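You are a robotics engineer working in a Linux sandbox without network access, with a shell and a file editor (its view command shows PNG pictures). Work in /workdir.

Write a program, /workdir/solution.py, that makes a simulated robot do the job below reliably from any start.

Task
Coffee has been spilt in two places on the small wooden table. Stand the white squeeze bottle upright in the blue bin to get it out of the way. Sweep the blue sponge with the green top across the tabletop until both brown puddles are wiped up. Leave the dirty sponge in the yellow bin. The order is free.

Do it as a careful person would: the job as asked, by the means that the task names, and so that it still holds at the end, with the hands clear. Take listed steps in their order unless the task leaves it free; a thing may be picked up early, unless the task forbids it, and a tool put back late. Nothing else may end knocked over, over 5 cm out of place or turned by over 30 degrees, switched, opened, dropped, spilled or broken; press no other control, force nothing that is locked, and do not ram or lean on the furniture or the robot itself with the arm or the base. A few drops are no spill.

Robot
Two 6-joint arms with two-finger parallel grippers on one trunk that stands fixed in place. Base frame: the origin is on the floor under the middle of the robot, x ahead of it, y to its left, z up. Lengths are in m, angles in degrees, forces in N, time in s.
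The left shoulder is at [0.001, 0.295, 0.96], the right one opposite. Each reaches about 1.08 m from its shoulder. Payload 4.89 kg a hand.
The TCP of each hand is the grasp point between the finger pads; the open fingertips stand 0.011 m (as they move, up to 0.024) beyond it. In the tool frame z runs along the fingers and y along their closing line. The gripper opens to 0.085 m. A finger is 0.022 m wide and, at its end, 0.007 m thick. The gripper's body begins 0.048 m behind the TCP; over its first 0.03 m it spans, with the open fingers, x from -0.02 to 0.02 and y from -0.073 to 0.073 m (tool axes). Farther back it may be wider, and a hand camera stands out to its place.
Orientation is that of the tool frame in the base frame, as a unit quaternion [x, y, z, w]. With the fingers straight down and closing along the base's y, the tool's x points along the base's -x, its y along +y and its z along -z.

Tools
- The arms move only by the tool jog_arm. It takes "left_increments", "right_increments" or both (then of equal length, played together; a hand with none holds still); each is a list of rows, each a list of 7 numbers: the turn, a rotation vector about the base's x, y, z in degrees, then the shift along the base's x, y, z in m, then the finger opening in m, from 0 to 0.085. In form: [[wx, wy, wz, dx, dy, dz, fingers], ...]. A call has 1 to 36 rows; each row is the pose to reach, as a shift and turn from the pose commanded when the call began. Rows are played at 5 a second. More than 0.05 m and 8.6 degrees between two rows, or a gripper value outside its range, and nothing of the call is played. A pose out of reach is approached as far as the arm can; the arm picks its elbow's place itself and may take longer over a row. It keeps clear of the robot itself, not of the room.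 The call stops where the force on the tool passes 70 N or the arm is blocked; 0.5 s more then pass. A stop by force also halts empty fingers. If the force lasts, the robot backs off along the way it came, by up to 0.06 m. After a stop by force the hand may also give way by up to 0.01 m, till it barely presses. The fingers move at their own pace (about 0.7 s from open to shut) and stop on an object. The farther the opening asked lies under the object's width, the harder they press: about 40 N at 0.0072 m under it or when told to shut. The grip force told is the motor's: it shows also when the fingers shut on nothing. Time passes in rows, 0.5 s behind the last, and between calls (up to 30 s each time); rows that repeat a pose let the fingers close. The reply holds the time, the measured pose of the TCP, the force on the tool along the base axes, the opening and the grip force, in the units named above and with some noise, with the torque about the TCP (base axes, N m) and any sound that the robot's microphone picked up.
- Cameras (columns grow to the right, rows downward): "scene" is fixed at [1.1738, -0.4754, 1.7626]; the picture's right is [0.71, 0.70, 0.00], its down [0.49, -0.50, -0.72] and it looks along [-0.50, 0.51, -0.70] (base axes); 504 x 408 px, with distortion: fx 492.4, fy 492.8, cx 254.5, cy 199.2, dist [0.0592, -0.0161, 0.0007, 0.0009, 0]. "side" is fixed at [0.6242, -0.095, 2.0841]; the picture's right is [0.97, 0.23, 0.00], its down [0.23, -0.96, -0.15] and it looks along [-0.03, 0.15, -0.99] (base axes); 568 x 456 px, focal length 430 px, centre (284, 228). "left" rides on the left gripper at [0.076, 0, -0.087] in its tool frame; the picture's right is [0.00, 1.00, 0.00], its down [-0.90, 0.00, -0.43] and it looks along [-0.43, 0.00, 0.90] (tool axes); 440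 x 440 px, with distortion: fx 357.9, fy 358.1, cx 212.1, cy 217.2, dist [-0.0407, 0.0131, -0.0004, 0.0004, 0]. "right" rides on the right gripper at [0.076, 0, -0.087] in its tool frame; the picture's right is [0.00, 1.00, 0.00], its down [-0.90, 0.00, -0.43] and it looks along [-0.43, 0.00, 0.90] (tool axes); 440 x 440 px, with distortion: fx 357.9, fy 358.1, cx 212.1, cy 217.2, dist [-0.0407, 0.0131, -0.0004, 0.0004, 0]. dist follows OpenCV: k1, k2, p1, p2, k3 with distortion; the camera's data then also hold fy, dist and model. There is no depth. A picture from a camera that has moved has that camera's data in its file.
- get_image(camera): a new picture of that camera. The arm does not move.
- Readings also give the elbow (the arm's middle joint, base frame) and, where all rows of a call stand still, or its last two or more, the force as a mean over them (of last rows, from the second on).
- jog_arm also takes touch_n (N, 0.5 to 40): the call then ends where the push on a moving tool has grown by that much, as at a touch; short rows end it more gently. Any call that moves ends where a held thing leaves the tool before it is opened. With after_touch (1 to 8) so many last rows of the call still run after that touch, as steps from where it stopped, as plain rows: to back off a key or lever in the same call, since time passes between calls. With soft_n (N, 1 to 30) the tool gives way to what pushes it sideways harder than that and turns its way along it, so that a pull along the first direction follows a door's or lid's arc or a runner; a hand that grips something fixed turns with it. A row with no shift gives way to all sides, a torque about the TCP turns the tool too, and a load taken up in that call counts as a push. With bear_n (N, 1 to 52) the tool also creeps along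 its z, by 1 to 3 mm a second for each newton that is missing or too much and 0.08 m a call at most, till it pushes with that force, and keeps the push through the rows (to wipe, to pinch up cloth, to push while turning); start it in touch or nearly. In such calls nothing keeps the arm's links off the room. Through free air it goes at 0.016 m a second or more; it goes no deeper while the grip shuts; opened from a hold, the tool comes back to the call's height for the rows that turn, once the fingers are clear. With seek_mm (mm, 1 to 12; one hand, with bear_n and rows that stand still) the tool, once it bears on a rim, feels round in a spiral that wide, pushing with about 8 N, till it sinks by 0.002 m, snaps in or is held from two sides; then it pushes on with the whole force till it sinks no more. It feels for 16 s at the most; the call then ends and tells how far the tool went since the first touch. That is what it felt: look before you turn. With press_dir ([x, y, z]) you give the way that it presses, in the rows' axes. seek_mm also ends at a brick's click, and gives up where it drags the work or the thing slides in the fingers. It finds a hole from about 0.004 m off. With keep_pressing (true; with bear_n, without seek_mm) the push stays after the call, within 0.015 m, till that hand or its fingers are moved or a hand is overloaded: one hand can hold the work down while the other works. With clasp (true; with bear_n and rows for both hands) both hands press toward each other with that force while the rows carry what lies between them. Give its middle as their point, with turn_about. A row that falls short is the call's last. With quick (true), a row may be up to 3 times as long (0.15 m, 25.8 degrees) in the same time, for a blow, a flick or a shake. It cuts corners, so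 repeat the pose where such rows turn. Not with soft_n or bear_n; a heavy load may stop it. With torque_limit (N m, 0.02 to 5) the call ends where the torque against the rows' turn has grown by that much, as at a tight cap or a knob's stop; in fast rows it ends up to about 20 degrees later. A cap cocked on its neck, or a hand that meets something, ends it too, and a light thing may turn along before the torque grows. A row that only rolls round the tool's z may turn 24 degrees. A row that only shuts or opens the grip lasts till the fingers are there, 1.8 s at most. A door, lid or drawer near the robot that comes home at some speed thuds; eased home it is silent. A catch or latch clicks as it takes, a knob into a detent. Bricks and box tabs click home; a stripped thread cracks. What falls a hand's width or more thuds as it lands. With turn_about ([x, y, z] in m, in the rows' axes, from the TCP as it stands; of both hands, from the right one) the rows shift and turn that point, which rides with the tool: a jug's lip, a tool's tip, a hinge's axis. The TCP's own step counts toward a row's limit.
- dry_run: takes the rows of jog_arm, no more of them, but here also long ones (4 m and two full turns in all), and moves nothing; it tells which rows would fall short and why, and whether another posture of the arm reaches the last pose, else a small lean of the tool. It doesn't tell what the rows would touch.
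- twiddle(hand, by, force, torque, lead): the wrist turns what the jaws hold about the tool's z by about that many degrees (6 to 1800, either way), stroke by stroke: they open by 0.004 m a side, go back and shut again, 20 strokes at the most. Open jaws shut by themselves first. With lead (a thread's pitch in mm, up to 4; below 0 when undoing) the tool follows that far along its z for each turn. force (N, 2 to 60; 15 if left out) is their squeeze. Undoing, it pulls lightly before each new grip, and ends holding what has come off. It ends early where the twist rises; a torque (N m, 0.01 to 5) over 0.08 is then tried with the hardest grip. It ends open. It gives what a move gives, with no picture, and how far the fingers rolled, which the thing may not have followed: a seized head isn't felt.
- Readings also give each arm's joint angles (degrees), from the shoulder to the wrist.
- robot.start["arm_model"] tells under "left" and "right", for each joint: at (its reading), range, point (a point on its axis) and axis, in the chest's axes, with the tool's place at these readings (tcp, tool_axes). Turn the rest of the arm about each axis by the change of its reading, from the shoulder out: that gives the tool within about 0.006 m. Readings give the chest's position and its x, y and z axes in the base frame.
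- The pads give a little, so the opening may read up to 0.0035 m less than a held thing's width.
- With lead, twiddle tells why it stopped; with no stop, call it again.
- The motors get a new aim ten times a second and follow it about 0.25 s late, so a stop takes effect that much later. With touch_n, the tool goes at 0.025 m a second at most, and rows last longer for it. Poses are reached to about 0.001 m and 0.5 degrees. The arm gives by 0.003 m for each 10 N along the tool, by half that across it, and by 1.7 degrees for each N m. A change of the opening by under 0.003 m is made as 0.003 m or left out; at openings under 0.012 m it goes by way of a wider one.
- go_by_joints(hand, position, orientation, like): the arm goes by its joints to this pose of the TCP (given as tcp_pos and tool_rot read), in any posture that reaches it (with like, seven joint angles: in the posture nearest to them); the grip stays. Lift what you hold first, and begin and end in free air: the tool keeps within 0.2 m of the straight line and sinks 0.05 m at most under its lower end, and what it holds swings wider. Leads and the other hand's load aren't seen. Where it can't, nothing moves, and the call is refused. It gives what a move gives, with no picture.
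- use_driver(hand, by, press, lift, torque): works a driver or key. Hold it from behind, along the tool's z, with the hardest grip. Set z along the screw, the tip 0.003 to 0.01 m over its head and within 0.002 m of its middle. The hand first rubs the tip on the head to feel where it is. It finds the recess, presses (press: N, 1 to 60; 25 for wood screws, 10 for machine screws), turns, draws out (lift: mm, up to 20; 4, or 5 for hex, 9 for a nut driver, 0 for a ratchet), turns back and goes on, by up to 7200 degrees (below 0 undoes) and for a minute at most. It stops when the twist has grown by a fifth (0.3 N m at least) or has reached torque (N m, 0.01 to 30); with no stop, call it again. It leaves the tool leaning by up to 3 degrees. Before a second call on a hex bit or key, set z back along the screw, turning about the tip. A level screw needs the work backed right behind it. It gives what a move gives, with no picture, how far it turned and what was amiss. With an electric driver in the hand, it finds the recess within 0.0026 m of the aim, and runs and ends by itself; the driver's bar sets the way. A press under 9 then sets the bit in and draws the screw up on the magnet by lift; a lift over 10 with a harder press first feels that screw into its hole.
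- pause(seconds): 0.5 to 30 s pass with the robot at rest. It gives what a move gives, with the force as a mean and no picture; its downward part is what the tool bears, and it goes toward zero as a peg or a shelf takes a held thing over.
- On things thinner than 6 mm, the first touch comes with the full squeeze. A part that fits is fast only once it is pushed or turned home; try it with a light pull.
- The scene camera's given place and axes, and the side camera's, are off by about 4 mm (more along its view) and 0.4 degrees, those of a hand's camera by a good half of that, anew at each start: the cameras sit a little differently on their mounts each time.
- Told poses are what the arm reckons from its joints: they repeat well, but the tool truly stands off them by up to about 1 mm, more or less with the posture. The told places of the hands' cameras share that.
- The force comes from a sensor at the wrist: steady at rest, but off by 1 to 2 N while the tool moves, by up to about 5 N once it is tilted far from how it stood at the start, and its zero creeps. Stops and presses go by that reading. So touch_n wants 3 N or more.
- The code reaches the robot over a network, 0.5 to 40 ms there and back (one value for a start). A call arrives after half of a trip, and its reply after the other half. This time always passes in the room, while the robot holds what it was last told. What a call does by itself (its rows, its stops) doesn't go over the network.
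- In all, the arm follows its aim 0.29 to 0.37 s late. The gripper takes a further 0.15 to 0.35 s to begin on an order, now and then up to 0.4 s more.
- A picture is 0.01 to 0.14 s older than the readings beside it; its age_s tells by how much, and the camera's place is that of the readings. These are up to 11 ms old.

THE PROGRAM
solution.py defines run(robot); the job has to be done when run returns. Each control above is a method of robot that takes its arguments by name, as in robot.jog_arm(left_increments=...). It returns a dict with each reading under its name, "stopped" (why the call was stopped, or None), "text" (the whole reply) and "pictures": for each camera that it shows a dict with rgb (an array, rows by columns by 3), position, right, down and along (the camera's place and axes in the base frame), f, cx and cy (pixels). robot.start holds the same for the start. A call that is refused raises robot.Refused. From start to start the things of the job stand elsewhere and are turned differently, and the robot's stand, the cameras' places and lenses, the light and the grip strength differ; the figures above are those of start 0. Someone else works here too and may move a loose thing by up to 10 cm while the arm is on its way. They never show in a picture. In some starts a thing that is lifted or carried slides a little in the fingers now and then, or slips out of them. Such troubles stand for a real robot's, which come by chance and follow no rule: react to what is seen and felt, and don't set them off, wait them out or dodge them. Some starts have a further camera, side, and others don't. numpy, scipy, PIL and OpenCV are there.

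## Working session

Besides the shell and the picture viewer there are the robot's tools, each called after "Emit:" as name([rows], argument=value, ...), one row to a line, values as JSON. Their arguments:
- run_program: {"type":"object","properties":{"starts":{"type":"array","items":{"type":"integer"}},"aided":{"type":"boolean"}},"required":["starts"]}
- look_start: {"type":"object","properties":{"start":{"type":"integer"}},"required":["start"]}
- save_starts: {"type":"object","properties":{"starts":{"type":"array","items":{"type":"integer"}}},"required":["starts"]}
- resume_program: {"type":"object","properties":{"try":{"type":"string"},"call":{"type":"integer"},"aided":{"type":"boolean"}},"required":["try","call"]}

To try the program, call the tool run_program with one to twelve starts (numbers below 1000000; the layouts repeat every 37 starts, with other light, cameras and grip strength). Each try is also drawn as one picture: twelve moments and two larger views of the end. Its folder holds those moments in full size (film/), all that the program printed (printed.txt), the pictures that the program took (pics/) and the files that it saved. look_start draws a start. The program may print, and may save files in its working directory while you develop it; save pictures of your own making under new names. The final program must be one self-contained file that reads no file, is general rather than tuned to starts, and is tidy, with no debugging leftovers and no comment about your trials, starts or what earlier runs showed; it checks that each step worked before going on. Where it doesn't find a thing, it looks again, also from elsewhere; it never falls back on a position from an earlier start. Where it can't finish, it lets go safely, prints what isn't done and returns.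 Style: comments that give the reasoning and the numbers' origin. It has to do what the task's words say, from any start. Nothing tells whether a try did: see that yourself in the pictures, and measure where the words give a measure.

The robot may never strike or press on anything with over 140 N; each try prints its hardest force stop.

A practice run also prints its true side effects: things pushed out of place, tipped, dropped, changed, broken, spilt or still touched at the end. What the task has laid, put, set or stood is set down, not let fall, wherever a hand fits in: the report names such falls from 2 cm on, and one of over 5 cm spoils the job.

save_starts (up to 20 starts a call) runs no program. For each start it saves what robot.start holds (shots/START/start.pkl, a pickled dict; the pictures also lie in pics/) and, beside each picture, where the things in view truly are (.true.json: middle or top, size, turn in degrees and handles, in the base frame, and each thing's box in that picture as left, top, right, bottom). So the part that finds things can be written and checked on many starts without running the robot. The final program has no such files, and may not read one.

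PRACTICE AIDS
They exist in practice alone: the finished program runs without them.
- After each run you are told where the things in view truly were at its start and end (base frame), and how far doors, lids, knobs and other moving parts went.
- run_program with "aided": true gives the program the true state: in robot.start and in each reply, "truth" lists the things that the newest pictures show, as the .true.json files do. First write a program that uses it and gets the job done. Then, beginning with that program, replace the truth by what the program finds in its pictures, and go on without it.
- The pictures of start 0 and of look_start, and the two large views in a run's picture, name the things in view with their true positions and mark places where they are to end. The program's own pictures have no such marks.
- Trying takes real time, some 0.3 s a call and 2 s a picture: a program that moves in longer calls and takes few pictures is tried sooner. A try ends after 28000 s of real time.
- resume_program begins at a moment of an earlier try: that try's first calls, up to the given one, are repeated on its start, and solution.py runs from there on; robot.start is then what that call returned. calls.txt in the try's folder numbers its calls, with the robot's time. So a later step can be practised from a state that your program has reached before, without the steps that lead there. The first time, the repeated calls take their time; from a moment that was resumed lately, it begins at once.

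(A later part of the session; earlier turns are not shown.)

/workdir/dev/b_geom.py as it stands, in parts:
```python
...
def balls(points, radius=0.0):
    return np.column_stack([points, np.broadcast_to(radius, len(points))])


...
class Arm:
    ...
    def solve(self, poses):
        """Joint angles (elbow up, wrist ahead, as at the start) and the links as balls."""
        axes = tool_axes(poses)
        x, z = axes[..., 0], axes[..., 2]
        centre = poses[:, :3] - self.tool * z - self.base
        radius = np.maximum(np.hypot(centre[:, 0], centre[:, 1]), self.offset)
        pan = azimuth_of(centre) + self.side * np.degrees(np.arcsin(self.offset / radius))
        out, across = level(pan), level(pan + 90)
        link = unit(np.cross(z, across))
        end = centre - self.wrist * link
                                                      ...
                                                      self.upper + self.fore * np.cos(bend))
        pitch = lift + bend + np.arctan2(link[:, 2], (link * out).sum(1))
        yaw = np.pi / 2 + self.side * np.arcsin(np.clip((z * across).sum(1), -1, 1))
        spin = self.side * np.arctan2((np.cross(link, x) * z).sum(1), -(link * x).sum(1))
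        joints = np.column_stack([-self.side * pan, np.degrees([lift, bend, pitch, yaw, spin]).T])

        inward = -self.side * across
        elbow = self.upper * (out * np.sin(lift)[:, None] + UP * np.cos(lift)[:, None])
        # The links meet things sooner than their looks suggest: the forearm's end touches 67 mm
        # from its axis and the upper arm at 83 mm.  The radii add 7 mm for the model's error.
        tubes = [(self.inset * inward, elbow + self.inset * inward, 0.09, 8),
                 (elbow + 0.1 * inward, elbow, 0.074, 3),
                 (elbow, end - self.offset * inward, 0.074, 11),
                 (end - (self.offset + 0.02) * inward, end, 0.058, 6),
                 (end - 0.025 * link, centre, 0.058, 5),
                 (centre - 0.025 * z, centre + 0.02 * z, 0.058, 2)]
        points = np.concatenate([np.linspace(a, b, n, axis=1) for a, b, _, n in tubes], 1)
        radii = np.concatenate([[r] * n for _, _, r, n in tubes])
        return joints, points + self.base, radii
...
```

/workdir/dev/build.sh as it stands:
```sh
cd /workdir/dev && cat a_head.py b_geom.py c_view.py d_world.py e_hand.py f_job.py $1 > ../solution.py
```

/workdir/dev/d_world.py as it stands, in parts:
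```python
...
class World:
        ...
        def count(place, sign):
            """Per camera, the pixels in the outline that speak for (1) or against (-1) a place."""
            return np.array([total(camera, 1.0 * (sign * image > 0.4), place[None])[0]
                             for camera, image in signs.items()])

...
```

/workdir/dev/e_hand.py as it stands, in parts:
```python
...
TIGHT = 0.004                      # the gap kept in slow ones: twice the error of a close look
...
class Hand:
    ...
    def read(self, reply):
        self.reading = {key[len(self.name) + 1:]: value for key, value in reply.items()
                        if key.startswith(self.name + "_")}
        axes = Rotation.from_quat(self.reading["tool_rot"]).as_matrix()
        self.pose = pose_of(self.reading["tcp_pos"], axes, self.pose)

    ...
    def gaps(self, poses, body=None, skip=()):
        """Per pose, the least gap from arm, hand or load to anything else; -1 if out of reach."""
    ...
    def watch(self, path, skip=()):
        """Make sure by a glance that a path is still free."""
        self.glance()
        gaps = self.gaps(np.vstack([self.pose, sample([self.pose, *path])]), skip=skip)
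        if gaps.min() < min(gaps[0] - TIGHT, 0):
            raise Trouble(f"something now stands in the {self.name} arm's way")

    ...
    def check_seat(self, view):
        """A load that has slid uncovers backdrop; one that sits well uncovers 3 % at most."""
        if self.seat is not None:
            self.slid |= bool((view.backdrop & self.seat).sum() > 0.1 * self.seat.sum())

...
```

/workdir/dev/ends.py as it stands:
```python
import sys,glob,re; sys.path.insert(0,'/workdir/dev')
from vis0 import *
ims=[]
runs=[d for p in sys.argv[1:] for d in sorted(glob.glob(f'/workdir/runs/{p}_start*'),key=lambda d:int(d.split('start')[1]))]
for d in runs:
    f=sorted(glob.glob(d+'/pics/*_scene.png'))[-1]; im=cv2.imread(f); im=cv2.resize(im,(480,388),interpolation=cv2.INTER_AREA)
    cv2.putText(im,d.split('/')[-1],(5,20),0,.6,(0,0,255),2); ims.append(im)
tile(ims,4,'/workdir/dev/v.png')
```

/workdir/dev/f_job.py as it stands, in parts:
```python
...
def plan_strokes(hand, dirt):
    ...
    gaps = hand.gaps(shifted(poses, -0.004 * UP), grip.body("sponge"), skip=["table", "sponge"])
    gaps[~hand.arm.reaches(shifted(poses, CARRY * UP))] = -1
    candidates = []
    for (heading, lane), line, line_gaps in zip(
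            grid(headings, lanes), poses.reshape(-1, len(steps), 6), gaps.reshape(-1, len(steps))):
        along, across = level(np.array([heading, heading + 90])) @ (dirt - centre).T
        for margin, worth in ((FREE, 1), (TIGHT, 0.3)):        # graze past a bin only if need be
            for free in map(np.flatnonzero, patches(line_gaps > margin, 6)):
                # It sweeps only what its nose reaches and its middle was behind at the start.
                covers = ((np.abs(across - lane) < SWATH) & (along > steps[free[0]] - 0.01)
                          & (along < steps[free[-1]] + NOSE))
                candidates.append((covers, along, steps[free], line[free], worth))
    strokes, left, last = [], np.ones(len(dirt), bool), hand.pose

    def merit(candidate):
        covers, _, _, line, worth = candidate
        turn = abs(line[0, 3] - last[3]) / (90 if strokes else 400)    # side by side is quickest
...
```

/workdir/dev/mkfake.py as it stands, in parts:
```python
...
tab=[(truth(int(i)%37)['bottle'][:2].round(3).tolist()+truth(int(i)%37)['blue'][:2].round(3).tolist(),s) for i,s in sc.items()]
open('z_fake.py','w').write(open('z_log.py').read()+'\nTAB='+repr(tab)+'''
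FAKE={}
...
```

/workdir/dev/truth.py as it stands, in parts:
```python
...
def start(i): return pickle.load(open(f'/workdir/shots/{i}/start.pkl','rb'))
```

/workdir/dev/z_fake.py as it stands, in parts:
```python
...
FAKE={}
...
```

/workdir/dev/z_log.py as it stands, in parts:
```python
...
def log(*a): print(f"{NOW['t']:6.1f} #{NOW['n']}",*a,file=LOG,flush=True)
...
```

```bash
cd /workdir; for d in runs/027_start*; do echo "== $d"; grep -E "SCENARIO|TROUBLE|FAKE|MOVED|PRINT|STOP|SOUND|REFUSED|pass_on|put_aside" $d/log.txt | cut -c1-220; done; python dev/ends.py 027
```

```text
== runs/027_start1
   0.0 #0 SCENARIO ['bottle:0.22:0.08', 'yellow:0.22:0.08']
  14.2 #11 FAKE bottle [0.693, -0.07, 0.9, 0.0, 0.0] -> [0.624, -0.111, 0.9, 18.019, 0.0]
  29.9 #28 MOVED NOW bottle
 194.3 #204 FAKE yellow [0.983, 0.09, 0.9, 45.638, 0.0] -> [0.907, 0.113, 0.9, 63.656, 0.0]
 206.1 #216 MOVED NOW yellow
== runs/027_start18
   0.0 #0 SCENARIO ['noside']
  75.6 #80 > pass_on  sponge [G(45.0, 0.033, 0.026, 0.034) G(25.0, 0.035, 0.0, 0.034) G(25.0, 0.035, 0.02, 0.034) G(25.0, 0.035, -0.02, 0.034)] right G(45.0, 0.033, 0.026, 0.034)
 101.4 #102 > put_aside left right G(45.0, 0.033, 0.026, 0.034)
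== runs/027_start21
   0.0 #0 SCENARIO ['noside']
  70.5 #76 > pass_on  sponge [G(45.0, 0.033, 0.026, 0.034) G(25.0, 0.035, 0.0, 0.034) G(25.0, 0.035, 0.02, 0.034) G(25.0, 0.035, -0.02, 0.034)] left G(45.0, 0.033, 0.026, 0.034)
 100.0 #104 > put_aside right left G(45.0, 0.033, 0.026, 0.034)
== runs/027_start210
   0.0 #0 SCENARIO ['noside', 'hide']
 137.3 #160 > pass_on  sponge [G(45.0, 0.033, 0.026, 0.034) G(25.0, 0.035, 0.0, 0.034) G(25.0, 0.035, 0.02, 0.034) G(25.0, 0.035, -0.02, 0.034)] right G(45.0, 0.033, 0.026, 0.034)
 165.9 #188 > put_aside left right G(45.0, 0.033, 0.026, 0.034)
== runs/027_start228
   0.0 #0 SCENARIO ['noside']
  30.8 #33 TROUBLE the bottle has slid in the fingers
  32.7 #34 > put_aside left
  56.2 #59 TROUBLE the bottle has slid in the fingers
  58.1 #60 > put_aside left
== runs/027_start24
   0.0 #0 SCENARIO ['noside']
== runs/027_start3
   0.0 #0 SCENARIO ['blue:0.24:0.08', 'sponge:0.3:0.05', 'noside']
  28.3 #28 FAKE blue [0.883, -0.028, 0.9, -31.612, 0.0] -> [0.827, 0.029, 0.9, -13.667, 0.0]
  28.3 #30 MOVED NOW blue
  67.1 #75 FAKE sponge [0.73, -0.299, 0.916, 121.838, 0.0] -> [0.753, -0.255, 0.916, 139.783, 0.0]
  67.1 #75 TROUBLE the left hand cannot get at the sponge
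  75.2 #81 > pass_on  sponge [G(45.0, 0.033, 0.026, 0.034) G(25.0, 0.035, 0.0, 0.034) G(25.0, 0.035, 0.02, 0.034) G(25.0, 0.035, -0.02, 0.034)] left G(45.0, 0.033, 0.026, 0.034)
  91.5 #96 MOVED NOW sponge
 108.1 #113 > put_aside right left G(45.0, 0.033, 0.026, 0.034)
 284.6 #267 TROUBLE something now stands in the left arm's way
== runs/027_start35
   0.0 #0 SCENARIO ['noside']
  66.8 #80 > pass_on  sponge [G(45.0, 0.033, 0.026, 0.034) G(25.0, 0.035, 0.0, 0.034) G(25.0, 0.035, 0.02, 0.034) G(25.0, 0.035, -0.02, 0.034)] left G(45.0, 0.033, 0.026, 0.034)
  97.0 #108 > put_aside right left G(45.0, 0.033, 0.026, 0.034)
== runs/027_start8
   0.0 #0 SCENARIO ['noside', 'hide']
```

View /workdir/dev/v.png

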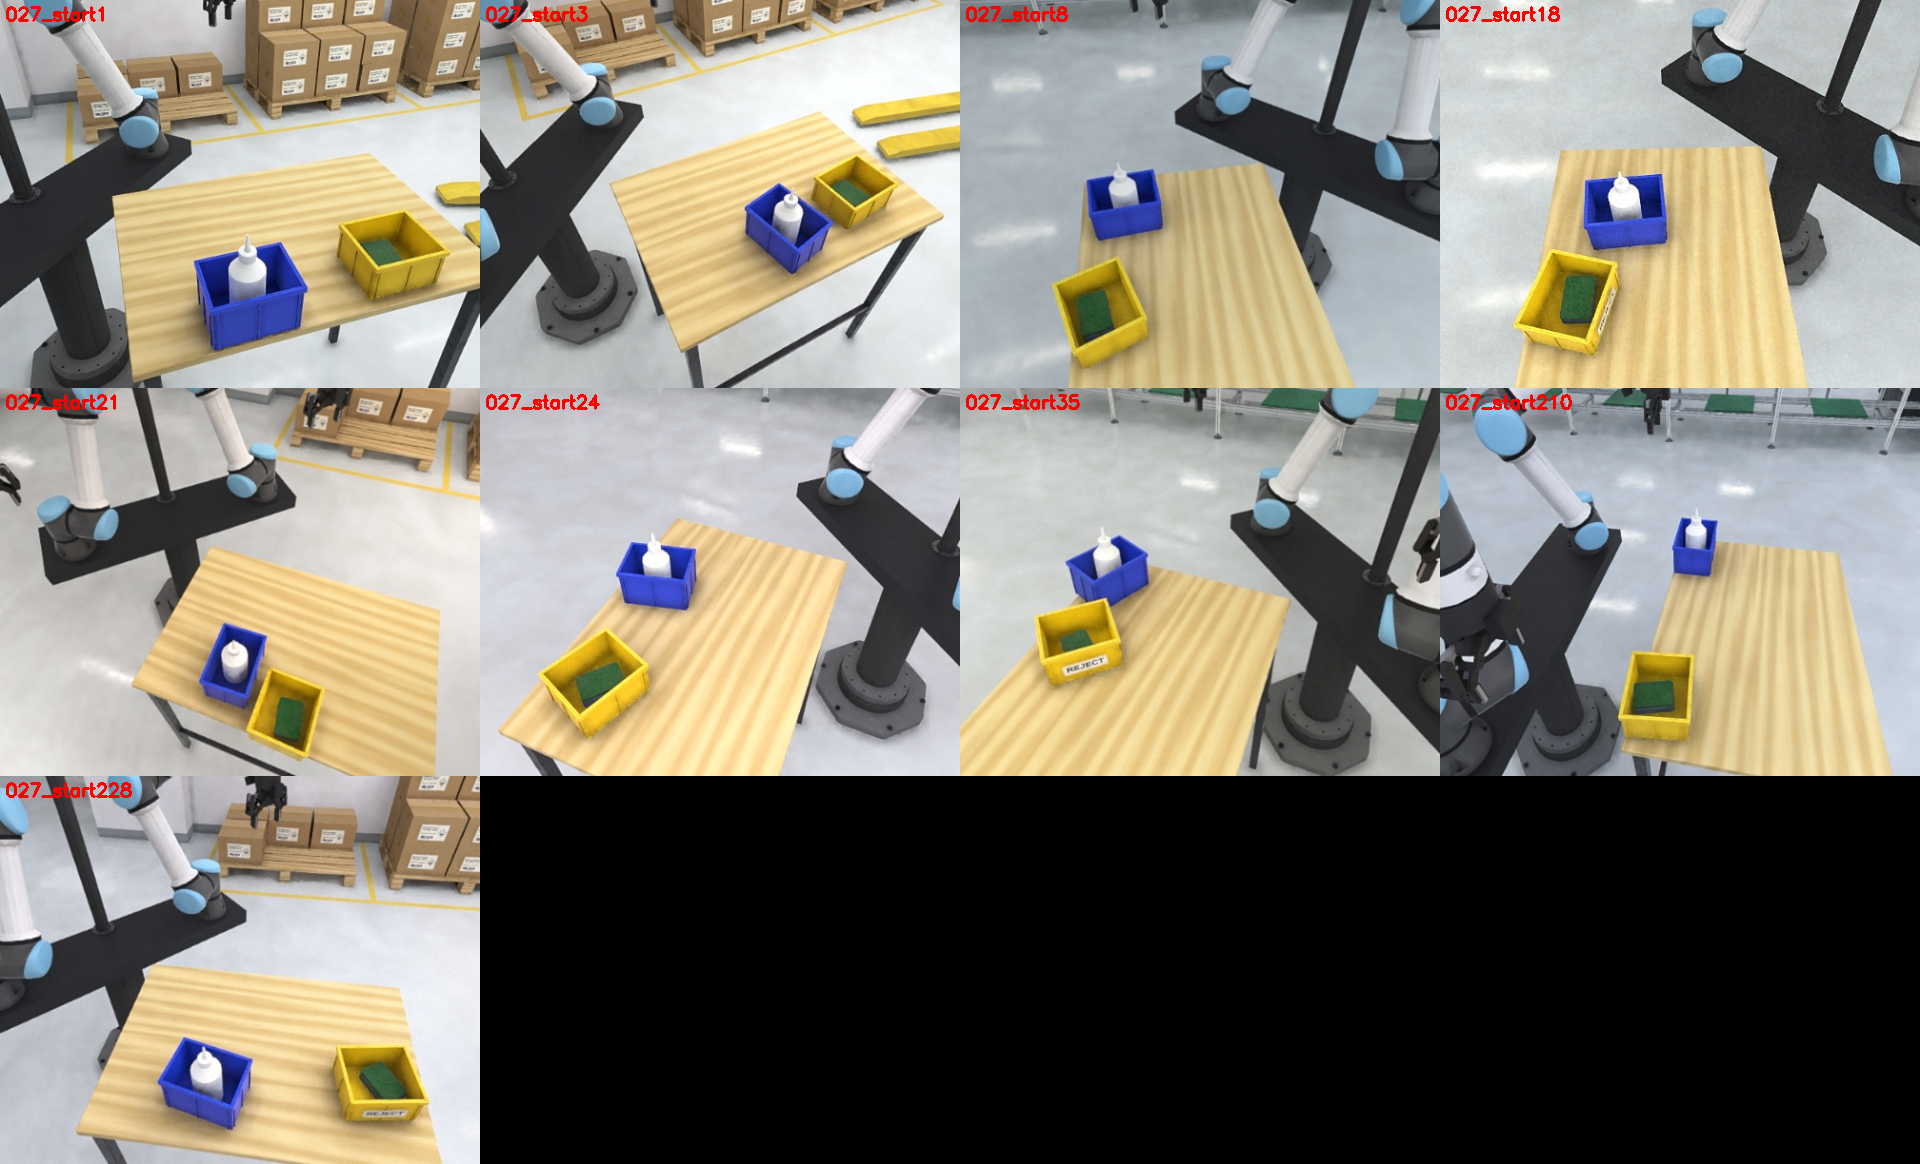

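```bash
cd /workdir && sed -n 1,75p runs/027_start228/log.txt | cut -c1-230; echo ....; grep -n -B22 -A22 "something now" runs/027_start3/log.txt | cut -c1-260
```

```text
   0.0 #0 SCENARIO ['noside']
   0.0 #0    TRUE bottle [0.698, -0.036, 1.0] 26.0 0
   0.0 #0    TRUE blue [0.839, -0.088, 0.955] -148.0 0
   0.0 #0    TRUE sponge [0.639, -0.226, 0.916] 165.8 None
   0.0 #0    TRUE yellow [1.071, 0.233, 0.945] 54.0 0
   0.0 #0 LOOK scrile {'sponge': '[0.638, -0.227, 0.916, 166.838, 0.0]', 'yellow': '[1.062, 0.235, 0.9, 53.7, 0.0]', 'blue': '[0.833, -0.089, 0.9, 30.262, 0.0]', 'bottle': '[0.7, -0.04, 0.9, 0.0, 0.0]', 'table': '[0.813, 0.104, 0.
   0.0 #0 > persist withdraw 
   0.0 #0 > go right [0.36, -0.47, 1.28, 180.0, 0.0, 0.0]
   4.5 #2 > go left [0.36, 0.47, 1.28, 180.0, 0.0, 0.0]
   7.4 #5 LOOK sc   unseen [] coffee 1820 (0.2)
   7.4 #5 > persist find  table
   7.4 #5 > persist stand_bottle 
   7.4 #5 plan_bottle  -> [left G(55.0, 0.112, 0.008, 0.058) [0.829, -0.082, 1.016, 300.0, 55.0, 0.0]]  (0.1)
   7.4 #5 > look_at left <(16, 3)> blue
   7.4 #5 > go left [0.792, -0.017, 1.135, 300.0, 25.0, 0.0]
  10.2 #8 LOOK sc   unseen [] coffee 1820 (0.2)
  12.9 #11 LOOK sc   unseen [] coffee 1820 (0.2)
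  15.5 #15 LOOK scle {'blue': '[0.84, -0.09, 0.9, 32.362, 0.0]', 'bottle': '[0.698, -0.036, 0.9, 0.0, 0.0]'} ERR{'blue': (2, 0.4), 'bottle': (0, -0.0)} unseen [] coffee 1872 (0.3)
  15.5 #15 plan_bottle  -> [left G(55.0, 0.112, 0.008, 0.058) [0.836, -0.083, 1.016, 300.0, 55.0, 0.0]]  (0.1)
  15.5 #15 > pick left bottle G(55.0, 0.112, 0.008, 0.058) [0.836, -0.083, 1.016, 300.0, 55.0, 0.0]
  15.5 #15 > go left [0.645, 0.056, 1.081, 300.0, 55.0, 0.0]
  17.6 #18 LOOK sc   unseen [] coffee 1872 (0.2)
  19.8 #22 LOOK scle {'blue': '[0.843, -0.092, 0.9, 32.962, 0.0]', 'bottle': '[0.701, -0.038, 0.9, 0.0, 0.0]', 'sponge': '[0.64, -0.231, 0.916, 167.437, 0.0]'} ERR{'blue': (6, 1.0), 'bottle': (4, -0.0), 'sponge': (5, 1.6)} unseen 
  22.0 #25 LOOK sc   unseen [] coffee 1846 (0.2)
  26.8 #26 feel_to left [0.697, -0.032, 1.012, 300.0, 55.0, 0.0] -> False [0.697, -0.031, 1.012, 300.267, 54.789, 0.302] (0.0)
  29.1 #28    TRUE bottle [0.7, -0.035, 1.0] 26.0 0
  29.1 #29 LOOK scle {'bottle': None, 'sponge': '[0.639, -0.231, 0.916, 166.237, 0.0]'} ERR{'sponge': (5, 0.4)} unseen [] coffee 1846 (0.2)
  30.8 #31 plan_hop left -> [[0.747, -0.008, 1.042, 300.0, 55.0, 0.0] [0.839, -0.085, 1.016, 300.0, 55.0, 0.0]]  (0.1)
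  30.8 #31 > go left [0.747, -0.008, 1.042, 300.0, 55.0, 0.0]
  30.8 #32    TRUE bottle [0.7, -0.036, 1.012] 24.0 1
  30.8 #33 LOOK scle {'blue': '[0.843, -0.094, 0.9, 33.862, 0.0]', 'sponge': '[0.639, -0.23, 0.916, 166.537, 0.0]'} ERR{'blue': (7, 1.9), 'sponge': (4, 0.7)} unseen [] coffee 1846 (0.2)
  30.8 #33 seat bottle 0.211 51392
  30.8 #33 TROUBLE the bottle has slid in the fingers
  30.8 #33 > recover 
  32.7 #34 still_holds left -> True  (0.0)
  32.7 #34 seat bottle 0.211 51392
  32.7 #34 > put_aside left
  34.5 #35 feel_to left [0.697, -0.032, 1.002, 299.873, 55.0, 0.0] -> True [0.697, -0.032, 1.031, 299.739, 54.999, -0.159] (0.0)
  34.5 #35 > let_go left
  36.8 #36 > back_off left
  39.6 #39    TRUE bottle [0.701, -0.036, 1.0] 24.0 0
  39.6 #40 LOOK scle {'blue': '[0.842, -0.091, 0.9, 33.262, 0.0]', 'bottle': '[0.702, -0.038, 0.9, 299.739, 0.0]', 'sponge': '[0.639, -0.23, 0.916, 165.937, 0.0]'} ERR{'blue': (4, 1.3), 'bottle': (2, -0.0), 'sponge': (4, 0.1)} uns
  39.6 #40 plan_bottle  -> [left G(55.0, 0.112, 0.008, 0.058) [0.838, -0.084, 1.016, 300.0, 55.0, 0.0]]  (0.2)
  39.6 #40 > look_at left <(16, 3)> blue
  39.6 #40 > go left [0.777, 0.022, 1.097, 300.0, 45.0, 0.0]
  42.1 #44 LOOK scle {'blue': '[0.842, -0.091, 0.9, 32.062, 0.0]'} ERR{'blue': (4, 0.1)} unseen [] coffee 1840 (0.5)
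  42.1 #44 plan_bottle  -> [left G(55.0, 0.112, 0.008, 0.058) [0.838, -0.084, 1.016, 300.0, 55.0, 0.0]]  (0.2)
  42.1 #44 > pick left bottle G(55.0, 0.112, 0.008, 0.058) [0.838, -0.084, 1.016, 300.0, 55.0, 0.0]
  42.1 #44 > go left [0.649, 0.054, 1.081, 300.0, 55.0, 0.0]
  44.7 #48 LOOK scle {'blue': '[0.845, -0.092, 0.9, 32.363, 0.0]', 'sponge': '[0.64, -0.231, 0.916, 166.237, 0.0]'} ERR{'blue': (7, 0.4), 'sponge': (5, 0.4)} unseen [] coffee 1836 (0.5)
  47.1 #51 LOOK sc   unseen [] coffee 1836 (0.2)
  52.0 #52 feel_to left [0.698, -0.031, 1.012, 300.0, 55.0, 0.0] -> False [0.698, -0.03, 1.012, 299.755, 54.988, -0.344] (0.0)
  54.3 #55 LOOK scle {'bottle': None, 'sponge': '[0.639, -0.231, 0.916, 166.537, 0.0]'} ERR{'sponge': (5, 0.7)} unseen [] coffee 1836 (0.2)
  56.2 #57 plan_hop left -> [[0.749, -0.008, 1.042, 300.0, 55.0, 0.0] [0.841, -0.085, 1.016, 300.0, 55.0, 0.0]]  (0.1)
  56.2 #57 > go left [0.749, -0.008, 1.042, 300.0, 55.0, 0.0]
  56.2 #58    TRUE bottle [0.702, -0.036, 1.006] 23.0 1
  56.2 #59 LOOK scle {'blue': '[0.843, -0.094, 0.9, 33.562, 0.0]', 'sponge': '[0.639, -0.231, 0.916, 167.137, 0.0]'} ERR{'blue': (7, 1.6), 'sponge': (5, 1.3)} unseen [] coffee 1836 (0.2)
  56.2 #59 seat bottle 0.278 52391
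  56.2 #59 TROUBLE the bottle has slid in the fingers
  56.2 #59 > recover 
  58.1 #60 still_holds left -> True  (0.0)
  58.1 #60 seat bottle 0.278 52391
  58.1 #60 > put_aside left
  59.5 #61 feel_to left [0.698, -0.03, 1.002, 300.262, 55.0, 0.0] -> True [0.698, -0.03, 1.036, 300.356, 54.948, -0.08] (0.0)
  59.5 #61 > let_go left
  61.8 #62 > back_off left
  64.6 #65    TRUE bottle [0.703, -0.035, 1.0] 23.0 0
  64.6 #66 LOOK scle {'blue': '[0.842, -0.091, 0.9, 33.863, 0.0]', 'bottle': '[0.702, -0.037, 0.9, 300.356, 0.0]', 'sponge': '[0.639, -0.23, 0.916, 166.837, 0.0]'} ERR{'blue': (4, 1.9), 'bottle': (3, -0.0), 'sponge': (4, 1.0)} uns
  64.6 #66 plan_bottle  -> [left G(55.0, 0.112, 0.008, 0.058) [0.838, -0.084, 1.016, 300.0, 55.0, 0.0]]  (0.2)
  64.6 #66 > look_at left <(16, 3)> blue
  64.6 #66 > go left [0.769, -0.029, 1.204, 320.0, 25.0, 0.0]
  67.8 #70 LOOK scle {'blue': '[0.842, -0.089, 0.9, 32.363, 0.0]', 'bottle': '[0.702, -0.036, 0.9, 300.356, 0.0]'} ERR{'blue': (3, 0.4), 'bottle': (1, -0.0)} unseen [] coffee 1817 (0.2)
  67.8 #70 plan_bottle  -> [left G(55.0, 0.112, 0.008, 0.058) [0.838, -0.082, 1.016, 300.0, 55.0, 0.0]]  (0.2)
  67.8 #70 > pick left bottle G(55.0, 0.112, 0.008, 0.058) [0.838, -0.082, 1.016, 300.0, 55.0, 0.0]
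  67.8 #70 > go left [0.649, 0.056, 1.081, 300.0, 55.0, 0.0]
....
212- 264.3 #248 LOOK sc   unseen [] coffee 52 (0.2)
213- 267.0 #251    TRUE sponge [0.737, 0.215, 0.999] -160.1 None
214- 267.0 #251 LOOK sc   unseen [] coffee 52 (0.2)
215- 270.9 #254    TRUE sponge [0.733, 0.157, 1.025] 114.8 None
216- 270.9 #254 LOOK sc   unseen [] coffee 49 (0.2)
217- 274.0 #257    TRUE sponge [0.703, 0.108, 1.006] 66.4 None
218- 274.0 #257 LOOK sc   unseen [] coffee 49 (0.2)
219- 277.1 #260    TRUE sponge [0.674, 0.037, 0.99] -161.8 None
220- 277.1 #261 LOOK scle   unseen [] coffee 0 (0.3)
221- 277.1 #261 seat sponge 0.049 45997
222- 277.1 #261 wipe  [0.894, 0.237, 0.9] -> True  (7.6)
223- 277.1 #261 > persist find_puddles  [[0.783, 0.108, 0.9] [0.894, 0.237, 0.9]]
224- 277.1 #261 find_puddles  [[0.783, 0.108, 0.9] [0.894, 0.237, 0.9]] -> []  (0.0)
225- 277.1 #261 > persist discard_sponge 
226- 277.1 #261 plan_discard left -> [[1.021, 0.172, 0.973, 325.152, 35.0, 0.0] [1.021, 0.172, 1.067, 325.152, 35.0, 0.0] 0.022]  (0.3)
227- 277.1 #261 seat sponge 0.049 45997
228- 277.1 #261 plan_discard left -> [[1.021, 0.172, 0.973, 325.152, 35.0, 0.0] [1.021, 0.172, 1.067, 325.152, 35.0, 0.0] 0.022]  (0.2)
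229- 277.1 #261 > go left [1.021, 0.172, 1.067, 325.152, 35.0, 0.0]
230- 281.3 #264    TRUE sponge [0.695, 0.075, 1.005] 66.4 None
231- 281.3 #264 LOOK sc   unseen [] coffee 0 (0.2)
232- 284.6 #267    TRUE sponge [0.672, 0.079, 1.033] 130.4 None
233- 284.6 #267 LOOK sc   unseen [] coffee 0 (0.2)
234: 284.6 #267 TROUBLE something now stands in the left arm's way
235- 284.6 #267 > recover 
236- 286.4 #268 still_holds left -> True  (0.0)
237- 286.4 #270 LOOK scle   unseen [] coffee 0 (0.3)
238- 286.4 #270 seat sponge 0.048 45997
239- 286.4 #270 plan_discard left -> [[1.021, 0.172, 0.973, 325.152, 35.0, 0.0] [1.021, 0.172, 1.067, 325.152, 35.0, 0.0] 0.022]  (0.3)
240- 286.4 #270 seat sponge 0.048 45997
241- 286.4 #270 plan_discard left -> [[1.021, 0.172, 0.973, 325.152, 35.0, 0.0] [1.021, 0.172, 1.067, 325.152, 35.0, 0.0] 0.022]  (0.2)
242- 286.4 #270 > go left [1.021, 0.172, 1.067, 325.152, 35.0, 0.0]
243- 290.4 #273    TRUE sponge [0.656, 0.149, 1.039] -157.8 None
244- 290.4 #273 LOOK sc   unseen [] coffee 0 (0.2)
245- 293.5 #276    TRUE sponge [0.844, 0.144, 1.037] 82.2 None
246- 293.5 #276 LOOK sc   unseen [] coffee 0 (0.2)
247- 296.5 #279    TRUE sponge [1.039, 0.159, 1.036] 144.2 None
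248- 296.5 #280 LOOK scle   unseen [] coffee 0 (0.3)
249- 296.5 #280 seat sponge 0.048 45997
250- 296.5 #280 plan_discard left -> [[1.021, 0.172, 0.973, 325.152, 35.0, 0.0] [1.021, 0.172, 1.067, 325.152, 35.0, 0.0] 0.022]  (0.3)
251- 296.5 #280 > go left [1.021, 0.172, 1.067, 325.152, 35.0, 0.0]
252- 303.9 #281 feel_to left [1.021, 0.172, 0.973, 325.152, 35.0, 0.0] -> False [1.022, 0.172, 0.974, 325.468, 35.105, 0.059] (0.0)
253- 303.9 #281 > let_go left 0.068
254- 309.2 #285    TRUE sponge [1.033, 0.165, 0.92] 145.4 None
255- 309.2 #286 LOOK scle {'yellow': '[1.039, 0.161, 0.9, 51.525, 0.0]', 'sponge': '[1.037, 0.164, 0.916, 325.168, 0.0]'} ERR{'yellow': (4, -0.5), 'sponge': (4, -0.3)} unseen [] coffee 0 (0.3)
256- 309.2 #286 > let_go left
```

```bash
cd /workdir/dev && python - <<'EOF'
def sub(f,a,b):
    s=open(f).read(); assert s.count(a)==1,(f,a,s.count(a)); open(f,'w').write(s.replace(a,b))
sub('e_hand.py','''        if gaps.min() < min(gaps[0] - TIGHT, 0):
''','''        if ((gaps > -1) & (gaps < min(gaps[0] - TIGHT, 0))).any():     # reach is not at issue here
''')
sub('e_hand.py','one that sits well uncovers 3 % at most','one that sits well uncovers 5 % at most')
sub('b_geom.py','Joint angles (elbow up, wrist ahead, as at the start) and the links as balls.','Joint angles in the resting posture (elbow up, wrist ahead), and the links as balls.')
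sub('b_geom.py','''        # The links meet things sooner than their looks suggest: the forearm's end touches 67 mm
        # from its axis and the upper arm at 83 mm.  The radii add 7 mm for the model's error.
''','''        # With their joint housings, the forearm is 67 mm in radius and the upper arm 83 mm.  The
        # radii here add 7 mm for the error of the arm's model.
''')
sub('f_job.py',"and its middle was behind at the start.","and what lay ahead of its middle.")
s=open('z_log.py').read()
open('z_half.py','w').write(s+'''
_run3=run
def run(robot):
    if int(robot.start['pictures']['scene']['rgb'].sum())%2: robot.start['pictures'].pop('side',None); log('SCENARIO noside')
    _run3(robot)
''')
open('sumlog.sh','w').write('''cd /workdir; for d in runs/$1_start*; do echo "== $d $(tail -1 $d/log.txt)"; grep -E "SCENARIO|TROUBLE|FAKE|MOVED|PRINT|STOP|SOUND|REFUSED" $d/log.txt | cut -c1-200; done; python dev/ends.py $1''')
EOF
sh build.sh z_half.py; awk 'length>100{print FILENAME": "FNR}' a_head.py b_geom.py c_view.py d_world.py e_hand.py f_job.py
```

```text
(no output)
```

Emit:
run_program(starts=[300,301,302,303,304,305,306,307,308,309,310,311], aided=true)

```text
start 300: the program ran to its end; ended at 250 s after 289 calls; force stops 0; side effects: none; picture: runs/028_start300/film.png
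truly, at the start (base frame, m): squeeze bottle middle [0.452, 0.084, 1.0], turned 145.0 degrees; parts bin middle [0.827, -0.096, 0.955], turned -40.0 degrees; sponge middle [0.617, -0.217, 0.916]; reject cell bin middle [1.011, 0.02, 0.945], turned 46.0 degrees
truly, at the end (base frame, m): squeeze bottle middle [0.829, -0.094, 1.004], turned 124.0 degrees; parts bin middle [0.827, -0.096, 0.955], turned -40.0 degrees; sponge middle [1.006, 0.024, 0.92]; reject cell bin middle [1.011, 0.02, 0.945], turned 46.0 degrees

start 301: the program ran to its end; ended at 296 s after 278 calls; force stops 0; side effects: none; picture: runs/028_start301/film.png
truly, at the start (base frame, m): squeeze bottle middle [0.547, -0.06, 1.0], turned 146.0 degrees; parts bin middle [0.807, -0.148, 0.955], turned 137.0 degrees; sponge middle [0.708, -0.259, 0.916]; reject cell bin middle [1.021, 0.019, 0.945], turned 147.0 degrees
truly, at the end (base frame, m): squeeze bottle middle [0.806, -0.145, 1.004], turned 129.0 degrees; parts bin middle [0.807, -0.148, 0.955], turned 137.0 degrees; sponge middle [1.027, 0.027, 0.92]; reject cell bin middle [1.021, 0.019, 0.945], turned 147.0 degrees

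start 302: the program ran to its end; ended at 273 s after 312 calls; force stops 0; side effects: none; picture: runs/028_start302/film.png
truly, at the start (base frame, m): squeeze bottle middle [0.698, -0.036, 1.0], turned 25.0 degrees; parts bin middle [0.839, -0.088, 0.955], turned -148.0 degrees; sponge middle [0.639, -0.226, 0.916]; reject cell bin middle [1.071, 0.233, 0.945], turned 54.0 degrees
truly, at the end (base frame, m): squeeze bottle middle [0.843, -0.087, 1.004], turned 19.0 degrees; parts bin middle [0.839, -0.088, 0.955], turned -148.0 degrees; sponge middle [1.081, 0.257, 0.92]; reject cell bin middle [1.071, 0.233, 0.945], turned 54.0 degrees

start 303: the program ran to its end; ended at 265 s after 304 calls; force stops 0; side effects: none; picture: runs/028_start303/film.png
truly, at the start (base frame, m): squeeze bottle middle [0.508, 0.132, 1.0], turned -55.0 degrees; parts bin middle [0.831, -0.06, 0.955], turned 45.0 degrees; sponge middle [0.651, -0.169, 0.916]; reject cell bin middle [1.023, 0.111, 0.945], turned 117.0 degrees
truly, at the end (base frame, m): squeeze bottle middle [0.828, -0.061, 1.004], turned -46.0 degrees; parts bin middle [0.831, -0.06, 0.955], turned 45.0 degrees; sponge middle [1.025, 0.087, 0.92]; reject cell bin middle [1.023, 0.111, 0.945], turned 117.0 degrees

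start 304: the program ran to its end; ended at 326 s after 304 calls; force stops 0; side effects: none; picture: runs/028_start304/film.png
truly, at the start (base frame, m): squeeze bottle middle [0.595, 0.004, 1.0], turned 80.0 degrees; parts bin middle [0.756, -0.237, 0.955], turned -40.0 degrees; sponge middle [0.462, -0.107, 0.916]; reject cell bin middle [1.003, -0.073, 0.945], turned -116.0 degrees
truly, at the end (base frame, m): squeeze bottle middle [0.754, -0.236, 1.004], turned 115.0 degrees; parts bin middle [0.756, -0.237, 0.955], turned -40.0 degrees; sponge middle [0.994, -0.086, 0.92]; reject cell bin middle [1.003, -0.073, 0.945], turned -116.0 degrees

start 305: the program ran to its end; ended at 293 s after 271 calls; force stops 0; side effects: none; picture: runs/028_start305/film.png
truly, at the start (base frame, m): squeeze bottle middle [0.498, 0.07, 1.0], turned 153.0 degrees; parts bin middle [0.807, -0.03, 0.955], turned -42.0 degrees; sponge middle [0.603, -0.2, 0.916]; reject cell bin middle [1.029, 0.25, 0.945], turned 44.0 degrees
truly, at the end (base frame, m): squeeze bottle middle [0.803, -0.029, 1.004], turned 134.0 degrees; parts bin middle [0.807, -0.03, 0.955], turned -42.0 degrees; sponge middle [1.023, 0.251, 0.92]; reject cell bin middle [1.029, 0.25, 0.945], turned 44.0 degrees

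start 306: the program ran to its end; ended at 236 s after 262 calls; force stops 0; side effects: none; picture: runs/028_start306/film.png
truly, at the start (base frame, m): squeeze bottle middle [0.711, 0.014, 1.0], turned -164.0 degrees; parts bin middle [0.8, -0.114, 0.955], turned -124.0 degrees; sponge middle [0.523, -0.099, 0.916]; reject cell bin middle [1.029, 0.103, 0.945], turned -73.0 degrees
truly, at the end (base frame, m): squeeze bottle middle [0.801, -0.116, 1.004], turned -176.0 degrees; parts bin middle [0.8, -0.114, 0.955], turned -124.0 degrees; sponge middle [1.028, 0.075, 0.92]; reject cell bin middle [1.029, 0.103, 0.945], turned -73.0 degrees

start 307: the program ran to its end; ended at 248 s after 278 calls; force stops 0; side effects: none; picture: runs/028_start307/film.png
truly, at the start (base frame, m): squeeze bottle middle [0.666, 0.086, 1.0], turned -119.0 degrees; parts bin middle [0.948, 0.0, 0.955], turned -136.0 degrees; sponge middle [0.769, -0.237, 0.916]; reject cell bin middle [1.07, 0.182, 0.945], turned -175.0 degrees
truly, at the end (base frame, m): squeeze bottle middle [0.947, 0.003, 1.004], turned -108.0 degrees; parts bin middle [0.948, 0.0, 0.955], turned -136.0 degrees; sponge middle [1.063, 0.166, 0.92]; reject cell bin middle [1.07, 0.182, 0.945], turned -175.0 degrees

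start 308: the program ran to its end; ended at 270 s after 250 calls; force stops 0; side effects: none; picture: runs/028_start308/film.png
truly, at the start (base frame, m): squeeze bottle middle [0.371, 0.001, 1.0], turned 73.0 degrees; parts bin middle [0.728, -0.102, 0.955], turned -130.0 degrees; sponge middle [0.461, -0.117, 0.916]; reject cell bin middle [0.986, 0.032, 0.945], turned -71.0 degrees
truly, at the end (base frame, m): squeeze bottle middle [0.727, -0.102, 1.004], turned 83.0 degrees; parts bin middle [0.728, -0.102, 0.955], turned -130.0 degrees; sponge middle [0.988, 0.009, 0.92]; reject cell bin middle [0.986, 0.032, 0.945], turned -71.0 degrees

start 309: the program ran to its end; ended at 241 s after 212 calls; force stops 0; side effects: none; picture: runs/028_start309/film.png
truly, at the start (base frame, m): squeeze bottle middle [0.53, 0.052, 1.0], turned 96.0 degrees; parts bin middle [0.812, -0.108, 0.955], turned 135.0 degrees; sponge middle [0.697, -0.26, 0.916]; reject cell bin middle [1.022, 0.129, 0.945], turned 121.0 degrees
truly, at the end (base frame, m): squeeze bottle middle [0.811, -0.107, 1.004], turned 76.0 degrees; parts bin middle [0.812, -0.108, 0.955], turned 135.0 degrees; sponge middle [1.022, 0.121, 0.92]; reject cell bin middle [1.022, 0.129, 0.945], turned 121.0 degrees

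start 310: the program ran to its end; ended at 228 s after 261 calls; force stops 0; side effects: none; picture: runs/028_start310/film.png
truly, at the start (base frame, m): squeeze bottle middle [0.647, 0.135, 1.0], turned -160.0 degrees; parts bin middle [0.723, -0.163, 0.955], turned -171.0 degrees; sponge middle [0.551, -0.005, 0.916]; reject cell bin middle [1.006, 0.086, 0.945], turned 71.0 degrees
truly, at the end (base frame, m): squeeze bottle middle [0.722, -0.164, 1.004], turned -160.0 degrees; parts bin middle [0.723, -0.163, 0.955], turned -171.0 degrees; sponge middle [1.003, 0.099, 0.92]; reject cell bin middle [1.006, 0.086, 0.945], turned 71.0 degrees

start 311: the program ran to its end; ended at 290 s after 259 calls; force stops 0; side effects: none; picture: runs/028_start311/film.png
truly, at the start (base frame, m): squeeze bottle middle [0.572, 0.128, 1.0], turned -97.0 degrees; parts bin middle [0.855, -0.148, 0.955], turned -49.0 degrees; sponge middle [0.684, -0.05, 0.916]; reject cell bin middle [0.973, 0.038, 0.945], turned -131.0 degrees
truly, at the end (base frame, m): squeeze bottle middle [0.855, -0.15, 1.004], turned -123.0 degrees; parts bin middle [0.855, -0.148, 0.955], turned -49.0 degrees; sponge middle [0.969, 0.045, 0.92]; reject cell bin middle [0.973, 0.038, 0.945], turned -131.0 degrees
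```

```bash
sh /workdir/dev/sumlog.sh 028
```

```text
== runs/028_start300  250.0 #289 END
== runs/028_start301  296.5 #278 END
   0.0 #0 SCENARIO noside
== runs/028_start302  272.5 #312 END
  33.6 #42 TROUBLE the bottle has slid in the fingers
== runs/028_start303  264.8 #304 END
== runs/028_start304  325.5 #304 END
   0.0 #0 SCENARIO noside
  36.5 #34 TROUBLE the bottle has slid in the fingers
  68.7 #74 TROUBLE the bottle has slid in the fingers
== runs/028_start305  292.5 #271 END
   0.0 #0 SCENARIO noside
== runs/028_start306  235.5 #262 END
== runs/028_start307  247.9 #278 END
== runs/028_start308  270.2 #250 END
   0.0 #0 SCENARIO noside
== runs/028_start309  240.9 #212 END
   0.0 #0 SCENARIO noside
== runs/028_start310  228.3 #261 END
== runs/028_start311  289.8 #259 END
   0.0 #0 SCENARIO noside
  33.5 #33 TROUBLE the bottle has slid in the fingers
```

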